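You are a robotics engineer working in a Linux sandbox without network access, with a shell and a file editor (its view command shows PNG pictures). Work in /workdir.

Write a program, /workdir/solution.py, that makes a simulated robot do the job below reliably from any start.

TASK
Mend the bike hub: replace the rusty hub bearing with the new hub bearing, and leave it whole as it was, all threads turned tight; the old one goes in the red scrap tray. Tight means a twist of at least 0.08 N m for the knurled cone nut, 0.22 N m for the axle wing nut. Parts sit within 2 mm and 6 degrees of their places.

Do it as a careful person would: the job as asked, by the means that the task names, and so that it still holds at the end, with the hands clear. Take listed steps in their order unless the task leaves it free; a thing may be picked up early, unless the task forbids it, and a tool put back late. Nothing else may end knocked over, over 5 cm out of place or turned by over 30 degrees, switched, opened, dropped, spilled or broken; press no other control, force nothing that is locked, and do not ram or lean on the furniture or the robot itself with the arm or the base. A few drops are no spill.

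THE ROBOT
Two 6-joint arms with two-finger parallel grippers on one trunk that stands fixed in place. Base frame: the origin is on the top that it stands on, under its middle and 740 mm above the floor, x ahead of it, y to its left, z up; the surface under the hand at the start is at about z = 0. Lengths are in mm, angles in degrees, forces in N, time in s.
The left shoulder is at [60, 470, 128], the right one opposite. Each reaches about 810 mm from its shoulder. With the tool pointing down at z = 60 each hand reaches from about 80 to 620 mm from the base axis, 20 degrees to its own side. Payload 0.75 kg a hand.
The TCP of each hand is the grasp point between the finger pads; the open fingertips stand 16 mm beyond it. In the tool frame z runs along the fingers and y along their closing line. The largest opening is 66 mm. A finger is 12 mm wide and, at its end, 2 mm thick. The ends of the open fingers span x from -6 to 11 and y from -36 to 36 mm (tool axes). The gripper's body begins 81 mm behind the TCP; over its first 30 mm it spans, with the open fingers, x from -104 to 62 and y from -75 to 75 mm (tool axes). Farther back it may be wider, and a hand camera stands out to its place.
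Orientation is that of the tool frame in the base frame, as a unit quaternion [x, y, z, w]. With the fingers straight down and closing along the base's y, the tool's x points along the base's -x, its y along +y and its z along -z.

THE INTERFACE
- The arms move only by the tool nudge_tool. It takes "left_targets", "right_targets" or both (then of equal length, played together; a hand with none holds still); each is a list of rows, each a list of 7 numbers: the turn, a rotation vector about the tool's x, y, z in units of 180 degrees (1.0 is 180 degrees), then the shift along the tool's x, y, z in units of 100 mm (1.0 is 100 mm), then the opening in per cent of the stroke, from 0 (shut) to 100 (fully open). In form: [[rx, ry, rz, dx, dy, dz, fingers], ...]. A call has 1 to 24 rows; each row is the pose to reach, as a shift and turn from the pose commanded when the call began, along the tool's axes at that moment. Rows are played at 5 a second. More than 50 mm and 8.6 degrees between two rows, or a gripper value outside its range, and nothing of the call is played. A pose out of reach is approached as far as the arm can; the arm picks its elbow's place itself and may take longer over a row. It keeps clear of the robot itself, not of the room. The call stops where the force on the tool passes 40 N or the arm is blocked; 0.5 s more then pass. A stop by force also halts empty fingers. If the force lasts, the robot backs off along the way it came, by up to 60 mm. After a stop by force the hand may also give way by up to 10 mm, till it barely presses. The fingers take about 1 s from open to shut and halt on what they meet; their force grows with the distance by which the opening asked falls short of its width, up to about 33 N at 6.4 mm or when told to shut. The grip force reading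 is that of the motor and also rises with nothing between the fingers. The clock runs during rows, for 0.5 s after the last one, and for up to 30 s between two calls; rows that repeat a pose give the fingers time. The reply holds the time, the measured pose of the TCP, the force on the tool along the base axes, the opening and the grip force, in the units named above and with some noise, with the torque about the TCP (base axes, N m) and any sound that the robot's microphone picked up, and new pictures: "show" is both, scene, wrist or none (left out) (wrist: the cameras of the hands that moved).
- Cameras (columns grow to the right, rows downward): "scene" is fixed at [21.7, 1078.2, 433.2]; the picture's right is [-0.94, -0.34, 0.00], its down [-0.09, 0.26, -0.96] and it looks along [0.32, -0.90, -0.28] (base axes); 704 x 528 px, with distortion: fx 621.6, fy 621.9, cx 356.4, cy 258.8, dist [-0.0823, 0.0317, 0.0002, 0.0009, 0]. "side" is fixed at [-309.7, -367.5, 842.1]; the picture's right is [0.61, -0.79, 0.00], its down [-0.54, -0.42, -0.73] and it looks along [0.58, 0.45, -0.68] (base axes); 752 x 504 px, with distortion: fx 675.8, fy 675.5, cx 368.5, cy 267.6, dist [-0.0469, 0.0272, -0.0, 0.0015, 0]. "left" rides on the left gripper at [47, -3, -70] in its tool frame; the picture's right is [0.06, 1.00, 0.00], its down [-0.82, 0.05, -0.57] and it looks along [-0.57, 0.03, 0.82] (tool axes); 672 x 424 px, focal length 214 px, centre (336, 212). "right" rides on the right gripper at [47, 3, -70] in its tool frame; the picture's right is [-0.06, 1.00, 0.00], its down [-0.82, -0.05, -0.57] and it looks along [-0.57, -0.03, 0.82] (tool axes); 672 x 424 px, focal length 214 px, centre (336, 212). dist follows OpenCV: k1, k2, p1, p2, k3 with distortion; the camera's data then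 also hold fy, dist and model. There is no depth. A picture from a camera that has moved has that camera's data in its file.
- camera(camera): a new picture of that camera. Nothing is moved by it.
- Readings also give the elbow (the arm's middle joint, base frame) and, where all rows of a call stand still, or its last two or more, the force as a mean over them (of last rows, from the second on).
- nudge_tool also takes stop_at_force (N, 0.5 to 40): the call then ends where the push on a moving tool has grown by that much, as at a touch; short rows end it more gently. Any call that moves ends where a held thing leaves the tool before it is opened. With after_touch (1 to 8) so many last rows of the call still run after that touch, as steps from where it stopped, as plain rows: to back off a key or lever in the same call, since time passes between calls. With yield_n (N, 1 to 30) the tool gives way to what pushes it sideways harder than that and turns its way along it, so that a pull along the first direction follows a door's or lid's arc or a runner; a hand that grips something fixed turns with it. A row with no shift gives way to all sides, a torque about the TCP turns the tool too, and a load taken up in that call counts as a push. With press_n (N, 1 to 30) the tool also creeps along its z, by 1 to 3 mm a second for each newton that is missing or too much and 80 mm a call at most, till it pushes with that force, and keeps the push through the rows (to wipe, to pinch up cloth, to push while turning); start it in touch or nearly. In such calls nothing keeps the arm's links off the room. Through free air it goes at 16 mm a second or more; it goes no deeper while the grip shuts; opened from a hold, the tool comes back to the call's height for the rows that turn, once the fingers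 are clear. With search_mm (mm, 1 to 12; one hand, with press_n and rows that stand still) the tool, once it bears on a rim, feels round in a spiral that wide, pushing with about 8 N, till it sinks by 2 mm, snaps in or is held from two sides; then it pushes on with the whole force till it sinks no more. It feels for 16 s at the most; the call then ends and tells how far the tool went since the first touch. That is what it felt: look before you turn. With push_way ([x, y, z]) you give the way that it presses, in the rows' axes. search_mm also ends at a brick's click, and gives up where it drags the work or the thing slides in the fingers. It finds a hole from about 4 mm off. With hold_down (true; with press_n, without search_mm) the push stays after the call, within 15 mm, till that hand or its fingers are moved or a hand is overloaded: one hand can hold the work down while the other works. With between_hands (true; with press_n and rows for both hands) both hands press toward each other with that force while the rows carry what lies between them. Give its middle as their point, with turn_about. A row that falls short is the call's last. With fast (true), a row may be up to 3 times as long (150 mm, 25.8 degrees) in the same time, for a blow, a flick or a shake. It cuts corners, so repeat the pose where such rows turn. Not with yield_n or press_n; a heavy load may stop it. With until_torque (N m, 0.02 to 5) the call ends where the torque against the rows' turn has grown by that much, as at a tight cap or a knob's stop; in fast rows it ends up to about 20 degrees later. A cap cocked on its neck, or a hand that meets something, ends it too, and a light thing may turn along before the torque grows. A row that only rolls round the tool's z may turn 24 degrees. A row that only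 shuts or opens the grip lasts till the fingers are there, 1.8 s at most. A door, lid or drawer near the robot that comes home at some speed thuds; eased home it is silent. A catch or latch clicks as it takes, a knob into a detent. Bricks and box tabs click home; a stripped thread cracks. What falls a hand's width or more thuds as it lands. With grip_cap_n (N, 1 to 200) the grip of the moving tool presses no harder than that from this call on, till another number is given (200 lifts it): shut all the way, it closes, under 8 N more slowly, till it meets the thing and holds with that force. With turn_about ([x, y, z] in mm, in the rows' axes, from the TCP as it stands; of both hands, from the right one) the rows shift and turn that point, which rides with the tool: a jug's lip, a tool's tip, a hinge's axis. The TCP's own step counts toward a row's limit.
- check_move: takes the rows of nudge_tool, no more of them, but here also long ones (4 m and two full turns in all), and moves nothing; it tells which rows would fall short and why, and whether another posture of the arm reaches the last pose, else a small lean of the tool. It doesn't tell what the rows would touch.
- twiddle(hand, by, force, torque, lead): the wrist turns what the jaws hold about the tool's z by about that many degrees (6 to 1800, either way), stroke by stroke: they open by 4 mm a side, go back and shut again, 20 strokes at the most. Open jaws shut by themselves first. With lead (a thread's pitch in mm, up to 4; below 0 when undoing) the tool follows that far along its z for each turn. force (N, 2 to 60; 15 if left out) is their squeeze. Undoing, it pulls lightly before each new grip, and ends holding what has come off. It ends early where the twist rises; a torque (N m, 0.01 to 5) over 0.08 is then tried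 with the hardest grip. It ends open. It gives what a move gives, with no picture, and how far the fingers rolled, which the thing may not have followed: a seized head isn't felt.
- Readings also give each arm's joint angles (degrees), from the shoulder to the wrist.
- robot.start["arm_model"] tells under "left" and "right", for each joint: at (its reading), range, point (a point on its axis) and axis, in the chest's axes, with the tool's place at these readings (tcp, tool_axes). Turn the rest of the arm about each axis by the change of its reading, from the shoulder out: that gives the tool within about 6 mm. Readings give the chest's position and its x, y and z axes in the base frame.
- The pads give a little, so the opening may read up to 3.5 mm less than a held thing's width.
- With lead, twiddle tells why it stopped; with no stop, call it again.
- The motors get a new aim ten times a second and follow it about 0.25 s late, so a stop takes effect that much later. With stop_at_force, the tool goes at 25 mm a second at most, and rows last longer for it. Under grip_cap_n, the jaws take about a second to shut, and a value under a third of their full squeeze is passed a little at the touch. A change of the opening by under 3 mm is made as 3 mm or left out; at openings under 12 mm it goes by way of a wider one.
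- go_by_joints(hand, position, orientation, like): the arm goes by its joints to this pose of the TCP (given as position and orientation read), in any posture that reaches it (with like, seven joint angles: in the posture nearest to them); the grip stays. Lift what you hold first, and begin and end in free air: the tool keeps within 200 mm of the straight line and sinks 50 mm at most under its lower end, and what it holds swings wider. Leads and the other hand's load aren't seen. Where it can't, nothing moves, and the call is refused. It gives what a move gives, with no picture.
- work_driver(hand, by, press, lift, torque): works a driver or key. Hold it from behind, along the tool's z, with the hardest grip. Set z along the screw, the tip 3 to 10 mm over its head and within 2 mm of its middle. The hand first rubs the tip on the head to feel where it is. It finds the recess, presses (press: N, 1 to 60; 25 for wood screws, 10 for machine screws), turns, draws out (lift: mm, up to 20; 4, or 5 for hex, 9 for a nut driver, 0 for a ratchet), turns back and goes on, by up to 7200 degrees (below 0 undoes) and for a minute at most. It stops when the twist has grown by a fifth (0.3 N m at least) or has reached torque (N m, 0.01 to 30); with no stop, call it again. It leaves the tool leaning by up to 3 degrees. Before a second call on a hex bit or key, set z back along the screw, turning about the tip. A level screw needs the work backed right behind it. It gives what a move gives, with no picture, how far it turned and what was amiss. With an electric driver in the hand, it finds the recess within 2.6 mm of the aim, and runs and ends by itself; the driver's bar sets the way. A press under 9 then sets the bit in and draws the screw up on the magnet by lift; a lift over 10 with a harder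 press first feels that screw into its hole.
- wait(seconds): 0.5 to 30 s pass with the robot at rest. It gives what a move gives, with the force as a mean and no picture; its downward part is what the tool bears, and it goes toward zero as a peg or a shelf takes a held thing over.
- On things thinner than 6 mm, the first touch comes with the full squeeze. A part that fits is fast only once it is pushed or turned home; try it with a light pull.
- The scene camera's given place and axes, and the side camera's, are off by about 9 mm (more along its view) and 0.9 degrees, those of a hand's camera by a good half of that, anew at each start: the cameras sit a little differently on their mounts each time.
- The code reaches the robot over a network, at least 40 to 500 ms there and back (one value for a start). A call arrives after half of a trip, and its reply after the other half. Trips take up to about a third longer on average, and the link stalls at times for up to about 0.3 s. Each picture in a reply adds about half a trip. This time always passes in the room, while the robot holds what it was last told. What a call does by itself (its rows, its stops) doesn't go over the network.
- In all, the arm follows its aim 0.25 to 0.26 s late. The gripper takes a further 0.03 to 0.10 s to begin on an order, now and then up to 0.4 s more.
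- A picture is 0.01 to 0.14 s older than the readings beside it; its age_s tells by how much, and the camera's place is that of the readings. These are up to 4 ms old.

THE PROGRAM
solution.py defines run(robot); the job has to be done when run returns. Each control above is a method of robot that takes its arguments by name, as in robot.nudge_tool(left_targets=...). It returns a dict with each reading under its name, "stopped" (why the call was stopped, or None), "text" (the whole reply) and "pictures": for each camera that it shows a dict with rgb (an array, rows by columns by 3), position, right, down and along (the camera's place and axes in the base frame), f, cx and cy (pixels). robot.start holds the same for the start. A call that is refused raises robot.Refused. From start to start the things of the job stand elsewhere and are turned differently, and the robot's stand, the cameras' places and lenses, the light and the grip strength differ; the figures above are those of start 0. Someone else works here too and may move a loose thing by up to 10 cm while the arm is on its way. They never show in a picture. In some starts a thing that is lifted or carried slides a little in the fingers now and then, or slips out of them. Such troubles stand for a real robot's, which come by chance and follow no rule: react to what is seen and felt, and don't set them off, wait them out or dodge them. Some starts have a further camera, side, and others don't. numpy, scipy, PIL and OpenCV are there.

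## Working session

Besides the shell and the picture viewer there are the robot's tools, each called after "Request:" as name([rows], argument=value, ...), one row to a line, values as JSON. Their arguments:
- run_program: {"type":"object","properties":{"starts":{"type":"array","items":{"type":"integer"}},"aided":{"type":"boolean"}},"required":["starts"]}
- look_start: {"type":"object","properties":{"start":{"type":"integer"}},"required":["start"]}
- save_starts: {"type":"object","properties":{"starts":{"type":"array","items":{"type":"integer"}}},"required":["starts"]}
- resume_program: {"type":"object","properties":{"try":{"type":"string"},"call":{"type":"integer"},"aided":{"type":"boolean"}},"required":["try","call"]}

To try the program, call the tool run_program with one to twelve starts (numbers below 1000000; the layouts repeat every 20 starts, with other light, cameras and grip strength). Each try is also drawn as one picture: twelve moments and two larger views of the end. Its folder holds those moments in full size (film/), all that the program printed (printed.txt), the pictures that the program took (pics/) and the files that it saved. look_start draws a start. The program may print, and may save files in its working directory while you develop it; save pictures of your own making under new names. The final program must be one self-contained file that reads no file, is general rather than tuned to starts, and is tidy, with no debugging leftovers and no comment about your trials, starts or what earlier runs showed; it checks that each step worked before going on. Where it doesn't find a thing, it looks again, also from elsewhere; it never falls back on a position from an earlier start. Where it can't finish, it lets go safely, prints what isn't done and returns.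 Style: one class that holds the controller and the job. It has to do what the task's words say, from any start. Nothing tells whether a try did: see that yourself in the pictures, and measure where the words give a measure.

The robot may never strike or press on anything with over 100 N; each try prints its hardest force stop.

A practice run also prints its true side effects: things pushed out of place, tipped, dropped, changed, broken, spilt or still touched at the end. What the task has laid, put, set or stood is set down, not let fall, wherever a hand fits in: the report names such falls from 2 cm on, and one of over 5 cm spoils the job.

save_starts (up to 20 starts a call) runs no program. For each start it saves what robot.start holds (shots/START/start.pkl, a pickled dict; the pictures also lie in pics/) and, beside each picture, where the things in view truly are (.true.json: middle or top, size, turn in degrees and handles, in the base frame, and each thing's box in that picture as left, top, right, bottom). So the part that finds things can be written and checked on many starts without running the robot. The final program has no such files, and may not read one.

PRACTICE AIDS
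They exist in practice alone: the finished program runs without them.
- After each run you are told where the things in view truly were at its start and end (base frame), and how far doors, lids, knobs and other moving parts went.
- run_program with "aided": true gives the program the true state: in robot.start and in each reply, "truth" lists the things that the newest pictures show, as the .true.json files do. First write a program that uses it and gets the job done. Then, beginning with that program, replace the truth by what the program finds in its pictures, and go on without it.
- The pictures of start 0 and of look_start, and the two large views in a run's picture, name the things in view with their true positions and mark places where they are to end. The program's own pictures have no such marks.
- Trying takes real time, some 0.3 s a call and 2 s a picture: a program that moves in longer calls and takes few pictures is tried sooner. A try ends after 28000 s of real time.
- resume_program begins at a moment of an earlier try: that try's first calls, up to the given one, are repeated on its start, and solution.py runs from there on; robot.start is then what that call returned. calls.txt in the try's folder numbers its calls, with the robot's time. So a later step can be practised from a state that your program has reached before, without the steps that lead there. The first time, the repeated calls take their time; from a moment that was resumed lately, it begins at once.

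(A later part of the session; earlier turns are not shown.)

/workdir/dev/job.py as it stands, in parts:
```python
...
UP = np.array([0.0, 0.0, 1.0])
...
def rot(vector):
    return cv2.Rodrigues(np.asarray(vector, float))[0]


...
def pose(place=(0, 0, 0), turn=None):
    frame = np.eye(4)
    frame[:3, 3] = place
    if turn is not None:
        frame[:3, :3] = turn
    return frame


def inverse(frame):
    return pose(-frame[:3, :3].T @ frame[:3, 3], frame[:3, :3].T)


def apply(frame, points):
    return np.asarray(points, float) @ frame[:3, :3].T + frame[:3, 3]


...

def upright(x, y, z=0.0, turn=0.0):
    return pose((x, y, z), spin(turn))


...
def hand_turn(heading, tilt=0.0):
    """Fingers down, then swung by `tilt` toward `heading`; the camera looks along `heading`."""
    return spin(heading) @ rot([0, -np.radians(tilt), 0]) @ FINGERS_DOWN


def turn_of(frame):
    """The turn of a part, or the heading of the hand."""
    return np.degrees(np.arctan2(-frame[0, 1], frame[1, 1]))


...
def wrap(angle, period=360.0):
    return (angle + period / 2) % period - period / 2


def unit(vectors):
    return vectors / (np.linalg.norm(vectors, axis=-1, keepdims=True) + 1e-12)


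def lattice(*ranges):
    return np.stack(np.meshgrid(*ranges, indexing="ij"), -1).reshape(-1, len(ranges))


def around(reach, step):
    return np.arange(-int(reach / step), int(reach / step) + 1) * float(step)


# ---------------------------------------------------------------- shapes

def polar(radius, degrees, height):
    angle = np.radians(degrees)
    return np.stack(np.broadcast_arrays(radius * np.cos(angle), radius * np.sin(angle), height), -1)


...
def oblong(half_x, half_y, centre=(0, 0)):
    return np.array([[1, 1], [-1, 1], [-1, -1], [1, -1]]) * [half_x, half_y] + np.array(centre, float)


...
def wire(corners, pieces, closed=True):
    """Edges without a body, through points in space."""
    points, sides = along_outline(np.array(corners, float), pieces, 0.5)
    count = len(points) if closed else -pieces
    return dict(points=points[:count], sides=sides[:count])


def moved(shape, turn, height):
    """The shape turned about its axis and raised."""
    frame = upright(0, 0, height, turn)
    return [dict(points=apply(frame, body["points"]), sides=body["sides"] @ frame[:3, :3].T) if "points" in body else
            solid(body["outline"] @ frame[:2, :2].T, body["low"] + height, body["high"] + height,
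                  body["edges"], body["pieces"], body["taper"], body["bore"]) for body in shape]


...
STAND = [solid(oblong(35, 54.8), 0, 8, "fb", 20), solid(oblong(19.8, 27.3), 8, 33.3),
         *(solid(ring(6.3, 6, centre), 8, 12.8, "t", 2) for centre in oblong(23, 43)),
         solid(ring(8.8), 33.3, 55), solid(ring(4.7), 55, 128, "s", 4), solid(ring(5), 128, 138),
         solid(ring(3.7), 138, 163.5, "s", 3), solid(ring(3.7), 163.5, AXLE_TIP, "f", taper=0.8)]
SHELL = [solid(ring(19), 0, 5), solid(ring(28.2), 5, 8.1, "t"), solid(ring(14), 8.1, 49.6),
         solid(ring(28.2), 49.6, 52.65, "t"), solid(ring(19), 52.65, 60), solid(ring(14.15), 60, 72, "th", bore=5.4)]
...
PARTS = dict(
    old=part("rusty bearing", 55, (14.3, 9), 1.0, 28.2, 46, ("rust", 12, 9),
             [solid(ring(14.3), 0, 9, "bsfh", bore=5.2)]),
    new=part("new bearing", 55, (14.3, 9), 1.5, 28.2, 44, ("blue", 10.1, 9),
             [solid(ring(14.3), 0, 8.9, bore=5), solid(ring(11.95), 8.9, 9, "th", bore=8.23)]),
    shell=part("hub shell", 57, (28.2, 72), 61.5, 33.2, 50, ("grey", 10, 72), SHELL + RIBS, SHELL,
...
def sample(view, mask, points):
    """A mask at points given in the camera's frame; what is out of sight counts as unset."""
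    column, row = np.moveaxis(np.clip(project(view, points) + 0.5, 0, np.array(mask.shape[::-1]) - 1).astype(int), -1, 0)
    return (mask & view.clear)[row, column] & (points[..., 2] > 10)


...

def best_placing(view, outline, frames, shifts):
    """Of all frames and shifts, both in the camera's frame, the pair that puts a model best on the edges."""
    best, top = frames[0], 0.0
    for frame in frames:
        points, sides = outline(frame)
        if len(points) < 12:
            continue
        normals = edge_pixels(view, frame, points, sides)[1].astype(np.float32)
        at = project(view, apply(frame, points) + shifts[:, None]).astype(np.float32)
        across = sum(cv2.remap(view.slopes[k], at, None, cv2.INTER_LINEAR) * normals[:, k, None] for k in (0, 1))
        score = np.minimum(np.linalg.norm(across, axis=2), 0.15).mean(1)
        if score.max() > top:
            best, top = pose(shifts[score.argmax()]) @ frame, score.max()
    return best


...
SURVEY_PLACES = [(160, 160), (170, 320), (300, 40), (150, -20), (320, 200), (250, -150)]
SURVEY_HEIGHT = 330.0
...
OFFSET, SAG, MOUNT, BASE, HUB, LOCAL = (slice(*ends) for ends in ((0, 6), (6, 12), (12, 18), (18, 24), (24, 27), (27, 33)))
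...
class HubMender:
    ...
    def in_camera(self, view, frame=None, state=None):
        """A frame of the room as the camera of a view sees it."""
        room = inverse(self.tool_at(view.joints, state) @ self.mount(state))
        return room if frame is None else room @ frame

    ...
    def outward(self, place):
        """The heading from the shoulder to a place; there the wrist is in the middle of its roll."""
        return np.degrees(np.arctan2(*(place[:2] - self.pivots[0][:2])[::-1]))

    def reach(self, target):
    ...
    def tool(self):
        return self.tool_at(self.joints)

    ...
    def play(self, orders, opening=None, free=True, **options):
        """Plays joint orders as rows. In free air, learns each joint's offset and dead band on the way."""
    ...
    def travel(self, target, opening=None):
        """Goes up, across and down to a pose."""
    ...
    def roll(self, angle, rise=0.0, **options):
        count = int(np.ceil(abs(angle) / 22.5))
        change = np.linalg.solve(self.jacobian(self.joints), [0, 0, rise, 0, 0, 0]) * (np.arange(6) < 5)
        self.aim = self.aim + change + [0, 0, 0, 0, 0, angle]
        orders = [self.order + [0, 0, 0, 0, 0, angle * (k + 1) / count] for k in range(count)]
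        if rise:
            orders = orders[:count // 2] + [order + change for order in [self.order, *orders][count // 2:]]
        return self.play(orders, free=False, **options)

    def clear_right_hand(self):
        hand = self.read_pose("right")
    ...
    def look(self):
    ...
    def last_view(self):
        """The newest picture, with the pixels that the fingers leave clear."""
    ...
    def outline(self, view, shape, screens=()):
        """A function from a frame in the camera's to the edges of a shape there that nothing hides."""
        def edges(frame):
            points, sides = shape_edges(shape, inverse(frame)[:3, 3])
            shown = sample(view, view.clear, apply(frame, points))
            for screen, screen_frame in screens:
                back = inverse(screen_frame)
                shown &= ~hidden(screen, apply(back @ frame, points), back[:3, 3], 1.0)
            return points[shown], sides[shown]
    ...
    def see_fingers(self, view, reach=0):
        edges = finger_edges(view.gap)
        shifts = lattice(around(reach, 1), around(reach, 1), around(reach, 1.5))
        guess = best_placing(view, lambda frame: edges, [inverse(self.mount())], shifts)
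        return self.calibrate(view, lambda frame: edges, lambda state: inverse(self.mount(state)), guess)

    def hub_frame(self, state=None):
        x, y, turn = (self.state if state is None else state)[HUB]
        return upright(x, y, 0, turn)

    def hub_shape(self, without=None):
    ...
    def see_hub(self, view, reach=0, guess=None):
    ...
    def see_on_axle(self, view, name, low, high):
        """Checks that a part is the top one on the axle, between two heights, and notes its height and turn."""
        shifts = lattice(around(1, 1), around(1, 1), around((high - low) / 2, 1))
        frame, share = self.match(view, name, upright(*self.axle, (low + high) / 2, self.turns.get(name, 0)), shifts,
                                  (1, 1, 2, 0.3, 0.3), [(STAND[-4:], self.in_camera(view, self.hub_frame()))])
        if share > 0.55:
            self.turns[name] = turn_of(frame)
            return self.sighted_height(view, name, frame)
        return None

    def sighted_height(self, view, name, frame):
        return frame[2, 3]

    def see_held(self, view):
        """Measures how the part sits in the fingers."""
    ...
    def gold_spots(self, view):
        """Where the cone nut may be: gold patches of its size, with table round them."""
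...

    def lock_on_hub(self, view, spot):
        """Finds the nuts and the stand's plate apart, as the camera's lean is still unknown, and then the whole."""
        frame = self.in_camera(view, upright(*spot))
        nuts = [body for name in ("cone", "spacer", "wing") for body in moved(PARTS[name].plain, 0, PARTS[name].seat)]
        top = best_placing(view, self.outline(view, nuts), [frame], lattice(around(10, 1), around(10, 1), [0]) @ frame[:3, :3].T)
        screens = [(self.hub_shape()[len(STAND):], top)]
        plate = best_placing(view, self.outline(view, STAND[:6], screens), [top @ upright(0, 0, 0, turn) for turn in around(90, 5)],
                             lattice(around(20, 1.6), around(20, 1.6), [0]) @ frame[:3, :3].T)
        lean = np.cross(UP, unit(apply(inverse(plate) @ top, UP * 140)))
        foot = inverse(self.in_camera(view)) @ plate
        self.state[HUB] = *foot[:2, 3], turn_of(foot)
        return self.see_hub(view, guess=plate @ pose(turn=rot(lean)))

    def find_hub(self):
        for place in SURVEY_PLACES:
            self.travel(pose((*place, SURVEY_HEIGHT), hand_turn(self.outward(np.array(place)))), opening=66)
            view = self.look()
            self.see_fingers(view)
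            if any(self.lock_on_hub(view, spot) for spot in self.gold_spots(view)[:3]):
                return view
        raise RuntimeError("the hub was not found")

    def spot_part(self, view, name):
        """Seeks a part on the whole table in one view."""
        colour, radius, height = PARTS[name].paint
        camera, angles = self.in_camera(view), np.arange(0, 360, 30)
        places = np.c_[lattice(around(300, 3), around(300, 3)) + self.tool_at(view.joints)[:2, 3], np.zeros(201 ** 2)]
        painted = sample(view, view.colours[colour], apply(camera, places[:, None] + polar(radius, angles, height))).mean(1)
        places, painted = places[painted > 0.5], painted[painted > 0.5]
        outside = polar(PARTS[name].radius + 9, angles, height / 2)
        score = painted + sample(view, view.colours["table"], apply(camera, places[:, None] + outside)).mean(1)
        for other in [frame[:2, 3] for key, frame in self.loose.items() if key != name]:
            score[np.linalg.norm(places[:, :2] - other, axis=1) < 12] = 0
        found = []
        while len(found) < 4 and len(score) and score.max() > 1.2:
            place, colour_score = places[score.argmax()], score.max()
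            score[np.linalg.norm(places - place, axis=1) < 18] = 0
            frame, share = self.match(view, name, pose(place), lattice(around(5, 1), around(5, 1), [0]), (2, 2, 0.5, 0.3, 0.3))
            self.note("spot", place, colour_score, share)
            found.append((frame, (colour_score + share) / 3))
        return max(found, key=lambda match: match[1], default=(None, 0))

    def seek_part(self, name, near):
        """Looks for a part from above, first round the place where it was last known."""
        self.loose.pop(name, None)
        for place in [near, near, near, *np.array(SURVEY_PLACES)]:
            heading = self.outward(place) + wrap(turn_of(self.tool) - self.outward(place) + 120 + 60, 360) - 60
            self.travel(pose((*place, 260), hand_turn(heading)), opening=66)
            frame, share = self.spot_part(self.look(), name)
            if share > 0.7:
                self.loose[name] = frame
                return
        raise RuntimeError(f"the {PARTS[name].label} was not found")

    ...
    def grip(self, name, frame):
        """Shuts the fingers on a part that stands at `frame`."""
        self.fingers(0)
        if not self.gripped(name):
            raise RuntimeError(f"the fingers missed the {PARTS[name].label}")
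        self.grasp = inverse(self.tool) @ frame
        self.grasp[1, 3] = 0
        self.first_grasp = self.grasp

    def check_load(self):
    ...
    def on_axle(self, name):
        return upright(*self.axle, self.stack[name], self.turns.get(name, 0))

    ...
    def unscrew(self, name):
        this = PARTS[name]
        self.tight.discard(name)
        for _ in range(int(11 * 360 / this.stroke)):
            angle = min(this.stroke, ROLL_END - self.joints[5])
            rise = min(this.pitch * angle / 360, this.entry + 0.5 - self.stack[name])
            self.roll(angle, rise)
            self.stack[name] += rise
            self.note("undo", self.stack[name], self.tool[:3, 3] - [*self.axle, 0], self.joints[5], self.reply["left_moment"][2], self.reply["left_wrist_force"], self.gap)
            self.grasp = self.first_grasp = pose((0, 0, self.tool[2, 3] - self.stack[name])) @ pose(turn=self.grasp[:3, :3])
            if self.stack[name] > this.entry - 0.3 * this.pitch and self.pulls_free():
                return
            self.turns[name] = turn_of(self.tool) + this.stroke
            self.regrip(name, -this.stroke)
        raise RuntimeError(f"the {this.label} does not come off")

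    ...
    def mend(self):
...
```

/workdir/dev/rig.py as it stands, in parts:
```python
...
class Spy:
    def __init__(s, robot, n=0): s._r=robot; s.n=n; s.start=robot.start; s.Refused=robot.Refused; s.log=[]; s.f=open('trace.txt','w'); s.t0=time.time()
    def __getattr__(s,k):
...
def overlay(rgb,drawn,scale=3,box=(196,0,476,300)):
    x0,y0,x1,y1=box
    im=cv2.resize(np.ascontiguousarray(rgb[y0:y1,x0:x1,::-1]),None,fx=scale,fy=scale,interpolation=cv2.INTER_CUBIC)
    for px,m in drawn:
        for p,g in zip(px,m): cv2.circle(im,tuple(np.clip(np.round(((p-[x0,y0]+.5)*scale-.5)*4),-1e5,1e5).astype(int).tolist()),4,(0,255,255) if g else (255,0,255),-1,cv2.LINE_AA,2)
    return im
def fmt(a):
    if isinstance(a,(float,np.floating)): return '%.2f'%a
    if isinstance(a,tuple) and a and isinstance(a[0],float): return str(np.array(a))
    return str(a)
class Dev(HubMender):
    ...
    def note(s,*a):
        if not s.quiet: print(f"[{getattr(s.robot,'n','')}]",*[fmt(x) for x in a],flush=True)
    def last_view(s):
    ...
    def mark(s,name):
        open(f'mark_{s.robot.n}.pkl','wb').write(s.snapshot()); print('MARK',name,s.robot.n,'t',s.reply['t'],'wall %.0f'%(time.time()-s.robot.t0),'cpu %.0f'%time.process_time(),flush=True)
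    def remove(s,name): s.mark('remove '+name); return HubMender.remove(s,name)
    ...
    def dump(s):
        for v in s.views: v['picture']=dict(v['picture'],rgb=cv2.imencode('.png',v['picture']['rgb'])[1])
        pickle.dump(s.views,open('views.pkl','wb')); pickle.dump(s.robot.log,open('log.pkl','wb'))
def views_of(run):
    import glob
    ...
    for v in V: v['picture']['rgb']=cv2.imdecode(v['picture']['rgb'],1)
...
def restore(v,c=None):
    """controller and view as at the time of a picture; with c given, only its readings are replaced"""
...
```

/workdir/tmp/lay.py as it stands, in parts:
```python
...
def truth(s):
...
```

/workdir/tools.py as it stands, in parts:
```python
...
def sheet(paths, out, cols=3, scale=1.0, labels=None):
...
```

View /workdir/tmp/a.png

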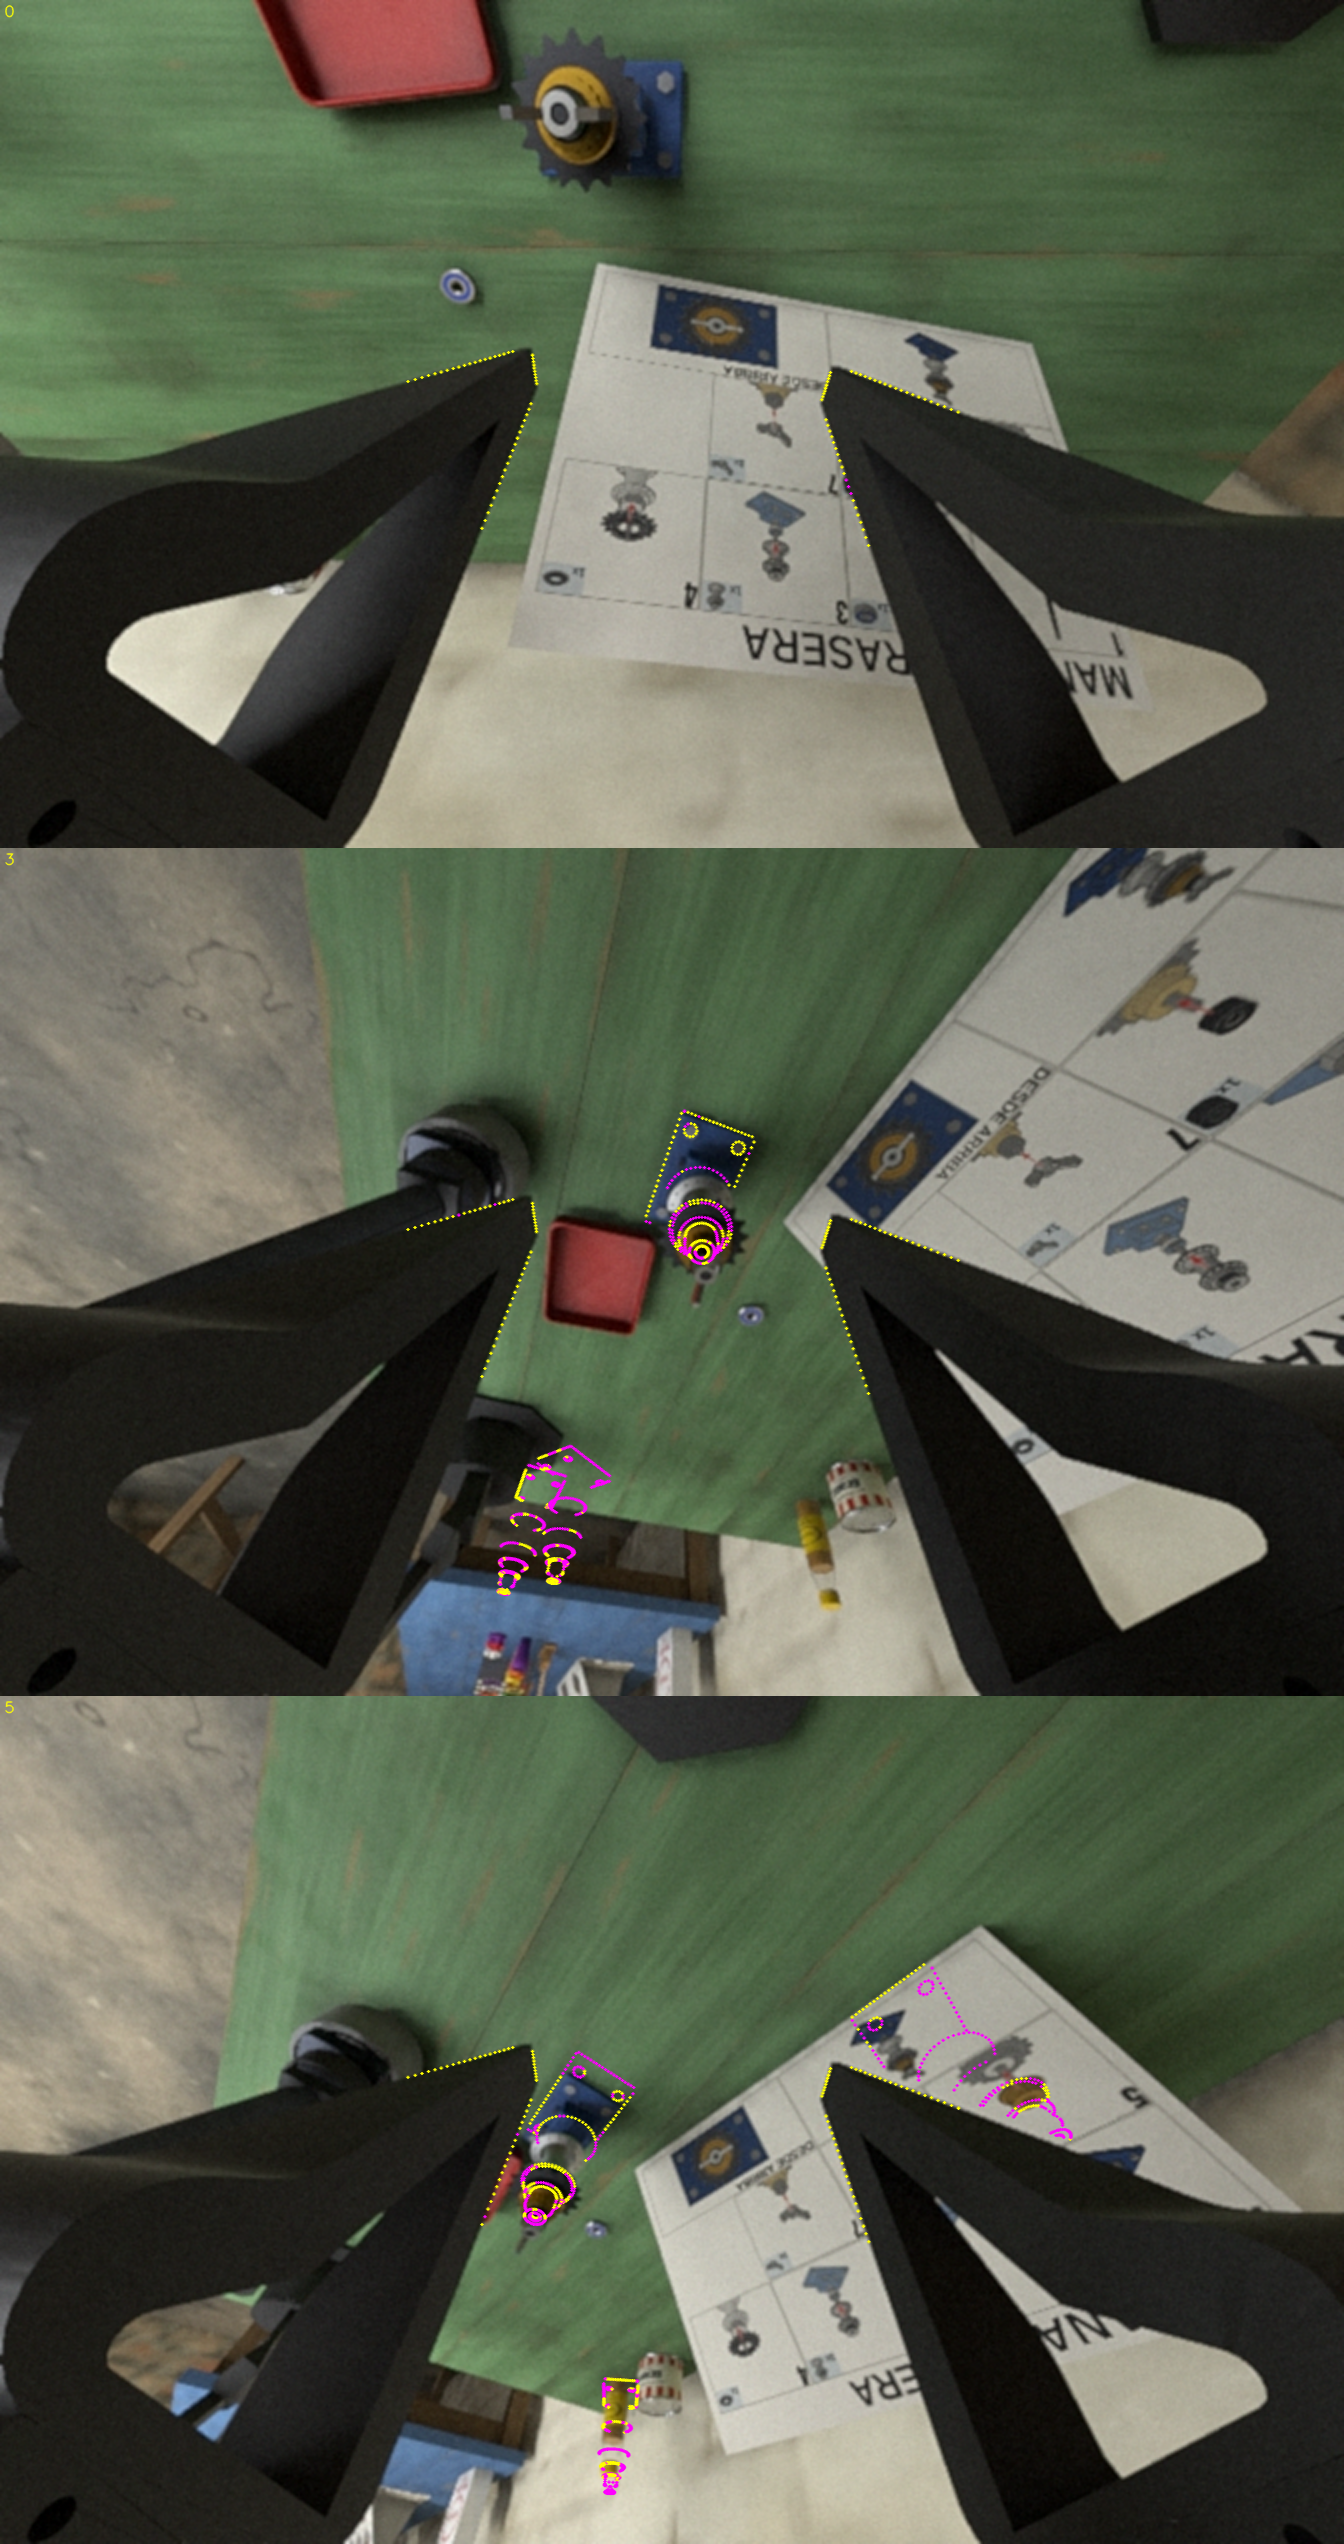

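```bash
cd /workdir; python3 - <<'E'
import re
s=open('dev/job.py').read()
s=s.replace('''def best_placing(view, outline, frames, shifts):
    """Of all frames and shifts, both in the camera's frame, the pair that puts a model best on the edges."""
''','''def best_placing(view, outline, frames, shifts, paint=None):
    """Of all frames and shifts, both in the camera's frame, the pair that puts a model best on the edges.

    `paint` gives a colour and a function from a frame to the points that should have it.
    """
''')
s=s.replace('''        score = np.minimum(np.linalg.norm(across, axis=2), 0.15).mean(1)
''','''        score = np.minimum(np.linalg.norm(across, axis=2), 0.15).mean(1)
        if paint:
            spots = apply(frame, paint[1](frame)[0]) + shifts[:, None]
            score += 0.12 * sample(view, view.colours[paint[0]], spots).sum(1) / max(spots.shape[1], 1)
''')
a=s.index('    def lock_on_hub'); b=s.index('    def spot_part')
s=s[:a]+'''    def lock_on_hub(self, view, spot):
        """Finds the nuts and the stand's plate apart, as the camera's lean is still unknown, and then the whole."""
        frame, kept = self.in_camera(view, upright(*spot)), self.state.copy()
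        flat = frame[:3, :3].T
        nuts = [body for name in ("cone", "spacer", "wing") for body in moved(PARTS[name].plain, 0, PARTS[name].seat)]
        gold = self.outline(view, CONE_PAINT, [(nuts[1:], frame)])
        top = best_placing(view, self.outline(view, nuts), [frame], flat_grid(18, 1) @ flat, ("gold", gold))
        screens = [(self.hub_shape()[len(STAND):], top)]
        blue = self.outline(view, PLATE_PAINT, screens)
        plate = best_placing(view, self.outline(view, STAND[:6], screens), [top @ upright(turn=turn) for turn in around(90, 5)],
                             flat_grid(20, 1.6) @ flat, ("blue", blue))
        shares = [sample(view, view.colours[colour], apply(place, points(place)[0]))
                  for colour, points, place in (("gold", gold, frame), ("blue", blue, plate))]
        shares[0] = sample(view, view.colours["gold"], apply(top, gold(frame)[0]))
        self.note("lock", spot, [(len(share), share.mean() if len(share) else 0) for share in shares])
        if any(len(share) < 8 or share.mean() < 0.5 for share in shares):
            return False
        lean = np.cross(UP, unit(apply(inverse(plate) @ top, UP * 140)))
        foot = inverse(self.in_camera(view)) @ plate
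        self.state[HUB] = *foot[:2, 3], turn_of(foot)
        if not self.see_hub(view, guess=plate @ pose(turn=rot(lean))):
            self.state = kept
        return self.state is not kept

    def find_hub(self):
        for place in SURVEY_PLACES:
            above = pose((*place, SURVEY_HEIGHT), hand_turn(self.outward(np.array(place))))
            if self.reach(above) is not None:
                self.travel(above, 66)
                view = self.look()
                self.see_fingers(view)
                if any(self.lock_on_hub(view, spot) for spot in self.gold_spots(view)[:4]):
                    return view
        raise RuntimeError("the hub was not found")

'''+s[b:]
s=s.replace('''def upright(x, y, z=0.0, turn=0.0):''','''def upright(x=0.0, y=0.0, z=0.0, turn=0.0):''')
s=s.replace('''# ---------------------------------------------------------------- shapes
''','''def flat_grid(reach, step):
    return lattice(around(reach, step), around(reach, step), [0])


# ---------------------------------------------------------------- shapes
''')
s=s.replace('''SHELL = [solid''','''PLATE_PAINT = [wire(np.c_[oblong(*half), [8] * 4], 8) for half in ((32, 52), (13, 38), (28, 32))]
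CONE_PAINT = [wire(polar(radius, np.arange(0, 360, 15), height), 1) for radius, height in ((17.5, 131.3), (13, 144))]
SHELL = [solid''')
open('dev/job.py','w').write(s)
r=open('dev/rig.py').read()
r=r.replace('''        if not s.quiet: print(f"[{getattr(s.robot,'n','')}]",*[fmt(x) for x in a],flush=True)''','''        if not s.quiet: print(f"[{getattr(s.robot,'n','')}]",*[fmt(x) for x in a],flush=True,file=s.robot.notes if isinstance(s.robot,Spy) else sys.stdout)''')
r=r.replace("s.f=open('trace.txt','w');","s.f=open('trace.txt','w'); s.notes=open('notes.txt','w') if hasattr(robot,'nudge_tool') else sys.stdout;")
r=r.replace("print('MARK',name,s.robot.n,'t',s.reply['t'],'wall %.0f'%(time.time()-s.robot.t0),'cpu %.0f'%time.process_time(),flush=True)","s.note('MARK',name,s.robot.n,'t',s.reply['t'],'wall %.0f'%(time.time()-s.robot.t0),'cpu %.0f'%time.process_time())")
open('dev/rig.py','w').write(r)
E
cat > tmp/t2.py <<'E'
import sys; sys.path.insert(0,'/workdir/dev'); sys.path.insert(0,'/workdir/tmp'); sys.path.insert(0,'/workdir')
from rig import *; from lay import truth; from tools import sheet
os.chdir('/workdir/tmp'); ims=[]; lab=[]
for s in (2,3,5,6,9,11,13,14,16,17,18,19):
    V=views_of(f'027_start{s}'+'/../027_start%d'%s); T=truth(s); hub=[t for k,t in T.items() if 'wing' in k or 'sprocket' in k][0]['centre'][:2]
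    for v in V[:3]:
        c=restore(V[0]); c.quiet=True; c.see_fingers(c.last_view(),15); restore(v,c); w=c.last_view(); c.see_fingers(w); w.drawn.clear(); c.quiet=False; t=time.time()
        sp=c.gold_spots(w)[:4]; ok=any(c.lock_on_hub(w,p) for p in sp)
        print('==',s,v['n'],ok,hub,c.state[HUB],'%.1f'%(time.time()-t))
        if v['n']==3: ims.append(overlay(v['picture']['rgb'],w.drawn,1.8,(200,20,470,280))); lab.append(s)
sheet(ims,'a.png',4,labels=lab)
E
python3 tmp/t2.py
```

```text
== 2 0 False [110.0, 50.0] [0. 0. 0.] 0.0
[2] lock [109.98  53.05] [(27, np.float64(0.7777777777777778)), (51, np.float64(1.0))]
[2] calibrate [ 0.72  0.91  2.99 -0.73  1.46  0.65] 0.82
== 2 2 True [110.0, 50.0] [109.33  47.21   0.5 ] 0.3
[4] lock [98.31 47.33] [(28, np.float64(0.8571428571428571)), (34, np.float64(1.0))]
[4] calibrate [-0.95  0.83 -1.57 -1.12  2.06  0.43] 0.72
== 2 4 True [110.0, 50.0] [111.78  55.75   0.51] 0.3
== 3 0 False [160.0, 100.0] [0. 0. 0.] 0.0
[2] lock [160.2   93.77] [(28, np.float64(0.9285714285714286)), (44, np.float64(1.0))]
[2] calibrate [-1.14 -1.6  -0.38 -1.62 -0.66 -0.94] 0.77
== 3 2 True [160.0, 100.0] [157.86  94.25  -0.68] 0.3
[4] lock [151.47  86.37] [(28, np.float64(0.8214285714285714)), (32, np.float64(1.0))]
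[4] calibrate [-0.16 -0.54 -1.95 -2.46 -0.67 -0.42] 0.74
== 3 4 True [160.0, 100.0] [158.15 103.17  -0.31] 0.3
[0] lock [265.23 184.18] [(29, np.float64(1.0)), (49, np.float64(1.0))]
[0] calibrate [ 1.44  1.46  7.97 -3.27 -0.19  2.63] 0.72
== 5 0 True [260.0, 200.0] [264.56 195.44   2.53] 0.3
[2] lock [233.52 194.63] [(30, np.float64(0.9666666666666667)), (65, np.float64(1.0))]
[2] calibrate [-0.09  0.3  -4.88 -2.45  2.91 -2.28] 0.73
== 5 2 True [260.0, 200.0] [257.1  206.45   3.32] 0.3
[4] lock [247.34 184.86] [(31, np.float64(0.8709677419354839)), (40, np.float64(1.0))]
[4] calibrate [-0.31 -1.31  0.33 -3.38  1.79 -1.98] 0.67
== 5 4 True [260.0, 200.0] [259.06 205.03   3.35] 0.3
[0] lock [217.5   58.04] [(30, np.float64(0.9)), (34, np.float64(1.0))]
[0] calibrate [  2.47   1.45 -12.09   1.94  -0.33   2.9 ] 0.72
== 6 0 True [210.0, 50.0] [211.1   47.27   2.03] 0.3
[3] lock [216.95  68.13] [(28, np.float64(0.9642857142857143)), (56, np.float64(1.0))]
[3] calibrate [ 1.56 -1.62 -6.03  1.48 -0.39 -2.26] 0.81
== 6 3 True [210.0, 50.0] [223.52  51.88   3.18] 0.3
[5] lock [223.69  76.68] [(30, np.float64(1.0)), (66, np.float64(1.0))]
[5] calibrate [ 3.75 -6.65 -7.78  1.    0.02  2.44] 0.77
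== 6 5 True [210.0, 50.0] [225.22  54.29   1.97] 0.3
== 9 0 False [160.0, 100.0] [0. 0. 0.] 0.0
[2] lock [141.52 117.95] [(28, np.float64(0.8928571428571429)), (44, np.float64(1.0))]
[2] calibrate [-1.72 -0.76 -5.29  1.13  5.11 -2.29] 0.82
== 9 2 True [160.0, 100.0] [168.63 108.31   3.33] 0.3
[4] lock [139.03 108.38] [(30, np.float64(0.8)), (43, np.float64(1.0))]
[4] calibrate [ 0.12  0.04  0.97 -0.01  5.55 -2.16] 0.70
== 9 4 True [160.0, 100.0] [168.51 114.24   3.4 ] 0.3
== 11 0 False [160.0, 150.0] [0. 0. 0.] 0.0
[2] lock [156.47 164.2 ] [(30, np.float64(0.8333333333333334)), (39, np.float64(1.0))]
[2] calibrate [-0.11  0.48 -9.89  1.91  1.73 -1.49] 0.72
== 11 2 True [160.0, 150.0] [166.13 153.41  -1.09] 0.3
[4] lock [150.19 154.95] [(29, np.float64(0.8275862068965517)), (36, np.float64(1.0))]
[4] calibrate [ 0.63  0.18 -3.2   0.27  1.48 -0.99] 0.72
== 11 4 True [160.0, 150.0] [166.79 158.39  -0.79] 0.3
[0] lock [212.66 168.07] [(29, np.float64(0.8275862068965517)), (40, np.float64(1.0))]
[0] calibrate [ 0.09  0.36 -4.72  1.84  0.7  -0.78] 0.79
== 13 0 True [210.0, 150.0] [211.46 153.16  -0.82] 0.3
[2] lock [204.95 162.9 ] [(30, np.float64(0.9)), (50, np.float64(1.0))]
[2] calibrate [ 0.16 -0.23 -5.19  1.82  0.51 -0.95] 0.80
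== 13 2 True [210.0, 150.0] [217.74 153.4   -0.68] 0.3
[4] lock [209.55 157.05] [(29, np.float64(0.8620689655172413)), (19, np.float64(1.0))]
[4] calibrate [ 1.01 -0.58 -6.64  1.44  0.7  -0.95] 0.69
== 13 4 True [210.0, 150.0] [216.04 158.2   -0.77] 0.3
[0] lock [261.39 108.71] [(28, np.float64(0.9285714285714286)), (47, np.float64(1.0))]
[0] calibrate [ 0.81 -1.25 -6.22  0.91 -0.13  0.48] 0.79
== 14 0 True [260.0, 100.0] [261.13  96.53   0.36] 0.3
[2] lock [255.86 107.76] [(30, np.float64(0.9333333333333333)), (59, np.float64(1.0))]
[2] calibrate [ 2.04 -2.53 -4.16  0.76 -0.22  0.89] 0.76
== 14 2 True [260.0, 100.0] [262.66  98.42   0.75] 0.3
[4] lock [260.69 112.93] [(30, np.float64(0.9666666666666667)), (67, np.float64(0.9850746268656716))]
[4] calibrate [ 2.16 -3.5  -3.13  0.63 -0.08  0.76] 0.72
== 14 4 True [260.0, 100.0] [264.77  98.58   0.63] 0.3
== 16 0 False [160.0, 200.0] [0. 0. 0.] 0.0
[2] lock [133.91 175.54] [(34, np.float64(0.8529411764705882)), (19, np.float64(1.0))]
[2] calibrate [-0.46  0.14 -0.69 -5.3   3.37 -0.47] 0.65
== 16 2 True [160.0, 200.0] [153.08 198.39  -4.77] 0.3
[4] lock [129.83 171.33] [(38, np.float64(0.8157894736842105)), (40, np.float64(1.0))]
[4] calibrate [-1.42 -0.06  3.37 -5.98  3.25  0.38] 0.71
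== 16 4 True [160.0, 200.0] [151.67 198.03  -4.91] 0.2
[0] lock [229.59 220.52] [(20, np.float64(0.4)), (25, np.float64(1.0))]
== 17 0 False [210.0, 200.0] [0. 0. 0.] 0.2
[2] lock [214.76 221.06] [(28, np.float64(0.9642857142857143)), (44, np.float64(1.0))]
[2] calibrate [-0.13  0.53 -0.38  3.28 -1.09  1.95] 0.77
== 17 2 True [210.0, 200.0] [218.02 207.47   1.5 ] 0.3
[4] lock [216.52 214.95] [(28, np.float64(0.8571428571428571)), (16, np.float64(1.0))]
[4] calibrate [-0.98  1.39 -7.31  2.78 -0.23  1.86] 0.68
== 17 4 True [210.0, 200.0] [216.8  208.94   1.44] 0.3
[0] lock [262.84  99.66] [(30, np.float64(0.9)), (21, np.float64(1.0))]
[0] calibrate [ 0.28 -0.35 -5.43  1.18 -1.92 -1.85] 0.72
== 18 0 True [260.0, 100.0] [261.27 100.14   3.08] 0.3
[3] lock [266.89 110.15] [(29, np.float64(0.8275862068965517)), (57, np.float64(1.0))]
[3] calibrate [ 0.63  0.47 -0.13  1.02 -1.37  2.45] 0.73
== 18 3 True [260.0, 100.0] [269.48 100.02   2.01] 0.3
[5] lock [264.41  97.46] [(30, np.float64(0.9)), (25, np.float64(1.0))]
[5] calibrate [-0.01 -0.17 -7.96  0.93 -1.95  2.89] 0.73
== 18 5 True [260.0, 100.0] [257.34 102.87   2.21] 0.3
[0] lock [265.04  97.28] [(28, np.float64(0.9285714285714286)), (46, np.float64(1.0))]
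[0] calibrate [ 0.09 -0.79 -3.69 -0.77 -0.88  1.91] 0.77
== 19 0 True [260.0, 100.0] [260.75  93.61   1.72] 0.3
[3] lock [255.34  97.81] [(28, np.float64(1.0)), (56, np.float64(1.0))]
[3] calibrate [ 0.09 -1.8  -1.29 -1.24 -0.07 -2.79] 0.77
== 19 3 True [260.0, 100.0] [263.24  99.38   2.65] 0.3
[5] lock [269.19  94.28] [(30, np.float64(0.9666666666666667)), (67, np.float64(1.0))]
[5] calibrate [-1.65  1.37  4.56 -0.79 -0.57 -2.42] 0.74
== 19 5 True [260.0, 100.0] [272.72  94.74   3.06] 0.3
```

```bash
cd /workdir; python3 - <<'E'
s=open('dev/job.py').read()
def rep(a,b,n=1):
    global s
    assert s.count(a)>=1,a
    s=s.replace(a,b)
rep('''        shares = [sample(view, view.colours[colour], apply(place, points(place)[0]))
                  for colour, points, place in (("gold", gold, frame), ("blue", blue, plate))]
        shares[0] = sample(view, view.colours["gold"], apply(top, gold(frame)[0]))
        self.note("lock", spot, [(len(share), share.mean() if len(share) else 0) for share in shares])
        if any(len(share) < 8 or share.mean() < 0.5 for share in shares):
            return False
''','''        for colour, points in (("gold", apply(top, gold(frame)[0])), ("blue", apply(plate, blue(plate)[0]))):
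            if sample(view, view.colours[colour], points).sum() < max(8, 0.6 * len(points)):
                return False
''')
rep('''        for other in [frame[:2, 3] for key, frame in self.loose.items() if key != name]:
''','''        score[(np.abs(apply(inverse(self.hub_frame()), places)[:, :2]) < STAND[0]["outline"][0] + 6).all(1)] = 0
        for other in [frame[:2, 3] for key, frame in self.loose.items() if key != name]:
''')
rep('''            self.grasp = self.first_grasp = pose((0, 0, self.tool[2, 3] - self.stack[name])) @ pose(turn=self.grasp[:3, :3])
''','''            self.turns[name] = turn_of(self.tool @ self.grasp)
            self.note_grasp(self.on_axle(name))
''')
rep('''            self.turns[name] = turn_of(self.tool) + this.stroke
''','')
rep('''        self.grasp = inverse(self.tool) @ frame
        self.grasp[1, 3] = 0
        self.first_grasp = self.grasp
''','''        self.note_grasp(frame)

    def note_grasp(self, frame):
        self.first_grasp = self.grasp = inverse(self.tool) @ frame
        self.grasp[1, 3] = 0
''')
rep("        return self.play(orders, free=False, **options)\n\n    def clear","        return self.play(orders, free=False, **options)\n\n    def clear")
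rep('''        return self.sighted_height(view, name, frame)
        return None

    def sighted_height(self, view, name, frame):
        return frame[2, 3]
'''[8:],'''return frame[2, 3]
        return None
''')
rep('''        for place in [near, near, near, *np.array(SURVEY_PLACES)]:
            heading = self.outward(place) + wrap(turn_of(self.tool) - self.outward(place) + 120 + 60, 360) - 60
            self.travel(pose((*place, 260), hand_turn(heading)), opening=66)
            frame, share = self.spot_part(self.look(), name)
            if share > 0.7:
                self.loose[name] = frame
                return
''','''        for place, side in [(near, 0), (near, 120), (near, -120)] + [(np.array(place), 0) for place in SURVEY_PLACES]:
            above = pose((*place, 260), hand_turn(self.outward(place) + side))
            if self.reach(above) is not None:
                self.travel(above, 66)
                frame, share = self.spot_part(self.look(), name)
                if share > 0.7:
                    self.loose[name] = frame
                    return
''')
open('dev/job.py','w').write(s)
E
cat > solution.py <<'E'
import sys; sys.path.insert(0,'/workdir/dev')
from rig import *
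def run(robot):
    c=Dev(robot)
    try:
        c.mend(); print('done')
    except Exception as e: traceback.print_exc(file=c.robot.notes); print('FAILED',c.robot.n,e)
    finally: c.dump()
E
python3 -c "import sys; sys.path.insert(0,'dev'); import rig"
```

```text
(no output)
```

Request:
run_program(starts=[0,6,14])

```text
start 0: the program ran to its end; ended at 392 s after 227 calls; force stops 0; side effects: none; picture: runs/028_start0/film.png
truly, at the start (base frame, mm): new hub bearing middle [209.0, 139.0, 5.0], turned 115.0 degrees; flanged hub shell middle [260.0, 100.0, 93.0], turned -90.0 degrees; three-lug sprocket middle [260.0, 100.0, 123.0], turned -90.0 degrees; axle spacer middle [260.0, 100.0, 150.0], turned -90.0 degrees; knurled cone nut middle [260.0, 100.0, 137.0], turned -90.0 degrees; axle wing nut middle [260.0, 100.0, 166.0], turned -90.0 degrees; scrap top [255.0, -190.0, 4.0], turned -90.0 degrees; red scrap tray middle [255.0, -190.0, 13.0], turned -90.0 degrees; bike hub leaflet middle [572.0, 400.0, 133.0], turned -104.0 degrees
truly, at the end (base frame, mm): new hub bearing middle [209.0, 139.0, 5.0], turned 115.0 degrees; flanged hub shell middle [83.0, 116.0, 36.0], turned -90.0 degrees; three-lug sprocket middle [211.0, 262.0, 6.0], turned -89.0 degrees; axle spacer middle [179.0, 3.0, 6.0], turned -120.0 degrees; knurled cone nut middle [371.0, 100.0, 8.0], turned -157.0 degrees; axle wing nut middle [322.0, 230.0, 10.0], turned -29.0 degrees; rusty hub bearing middle [260.0, 100.0, 60.0], turned -89.0 degrees; scrap top [255.0, -190.0, 4.0], turned -90.0 degrees; red scrap tray middle [255.0, -190.0, 13.0], turned -90.0 degrees; bike hub leaflet middle [572.0, 400.0, 133.0], turned -104.0 degrees
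FAILED 227 the rusty bearing sticks on the axle

start 6: the program ran to its end; ended at 373 s after 217 calls; force stops 0; side effects: none; picture: runs/028_start6/film.png
truly, at the start (base frame, mm): new hub bearing middle [333.0, -95.0, 5.0], turned 159.0 degrees; flanged hub shell middle [210.0, 50.0, 93.0], turned -90.0 degrees; three-lug sprocket middle [210.0, 50.0, 123.0], turned -90.0 degrees; axle spacer middle [210.0, 50.0, 150.0], turned -90.0 degrees; knurled cone nut middle [210.0, 50.0, 137.0], turned -90.0 degrees; axle wing nut middle [210.0, 50.0, 166.0], turned -90.0 degrees; scrap top [143.0, -97.0, 4.0], turned -84.0 degrees; bike hub leaflet middle [442.0, 224.0, 133.0], turned -100.0 degrees; red scrap tray middle [143.0, -97.0, 13.0], turned -84.0 degrees
truly, at the end (base frame, mm): new hub bearing middle [333.0, -95.0, 5.0], turned 159.0 degrees; flanged hub shell middle [69.0, 230.0, 36.0], turned -91.0 degrees; three-lug sprocket middle [184.0, 278.0, 6.0], turned -61.0 degrees; axle spacer middle [149.0, 180.0, 6.0], turned -119.0 degrees; knurled cone nut middle [82.0, 120.0, 8.0], turned 78.0 degrees; axle wing nut middle [244.0, 177.0, 10.0], turned -150.0 degrees; rusty hub bearing middle [210.0, 50.0, 60.0], turned -91.0 degrees; scrap top [143.0, -97.0, 4.0], turned -84.0 degrees; red scrap tray middle [143.0, -97.0, 13.0], turned -84.0 degrees; bike hub leaflet middle [442.0, 224.0, 133.0], turned -100.0 degrees; chain oil bottle middle [630.0, -490.0, 80.0], turned -106.0 degrees
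FAILED 217 the rusty bearing sticks on the axle

start 14: the program ran to its end; ended at 183 s after 93 calls; force stops 0; side effects: none; picture: runs/028_start14/film.png
truly, at the start (base frame, mm): new hub bearing middle [213.0, 173.0, 5.0], turned 135.0 degrees; flanged hub shell middle [260.0, 100.0, 93.0], turned -90.0 degrees; three-lug sprocket middle [260.0, 100.0, 123.0], turned -90.0 degrees; axle spacer middle [260.0, 100.0, 150.0], turned -90.0 degrees; knurled cone nut middle [260.0, 100.0, 137.0], turned -90.0 degrees; axle wing nut middle [260.0, 100.0, 166.0], turned -90.0 degrees; scrap top [268.0, -42.0, 4.0], turned -39.0 degrees; bike hub leaflet middle [428.0, 453.0, 133.0], turned -90.0 degrees; red scrap tray middle [268.0, -42.0, 13.0], turned -39.0 degrees
truly, at the end (base frame, mm): new hub bearing middle [213.0, 173.0, 5.0], turned 135.0 degrees; flanged hub shell middle [260.0, 100.0, 93.0], turned -90.0 degrees; three-lug sprocket middle [260.0, 100.0, 123.0], turned -90.0 degrees; axle spacer middle [258.0, 102.0, 167.0], turned -101.0 degrees; knurled cone nut middle [260.0, 100.0, 137.0], turned -90.0 degrees; axle wing nut middle [389.0, 147.0, 10.0], turned -60.0 degrees; scrap top [268.0, -42.0, 4.0], turned -39.0 degrees; red scrap tray middle [268.0, -42.0, 13.0], turned -39.0 degrees; bike hub leaflet middle [428.0, 453.0, 133.0], turned -90.0 degrees
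FAILED 93 the spacer sticks on the axle
```

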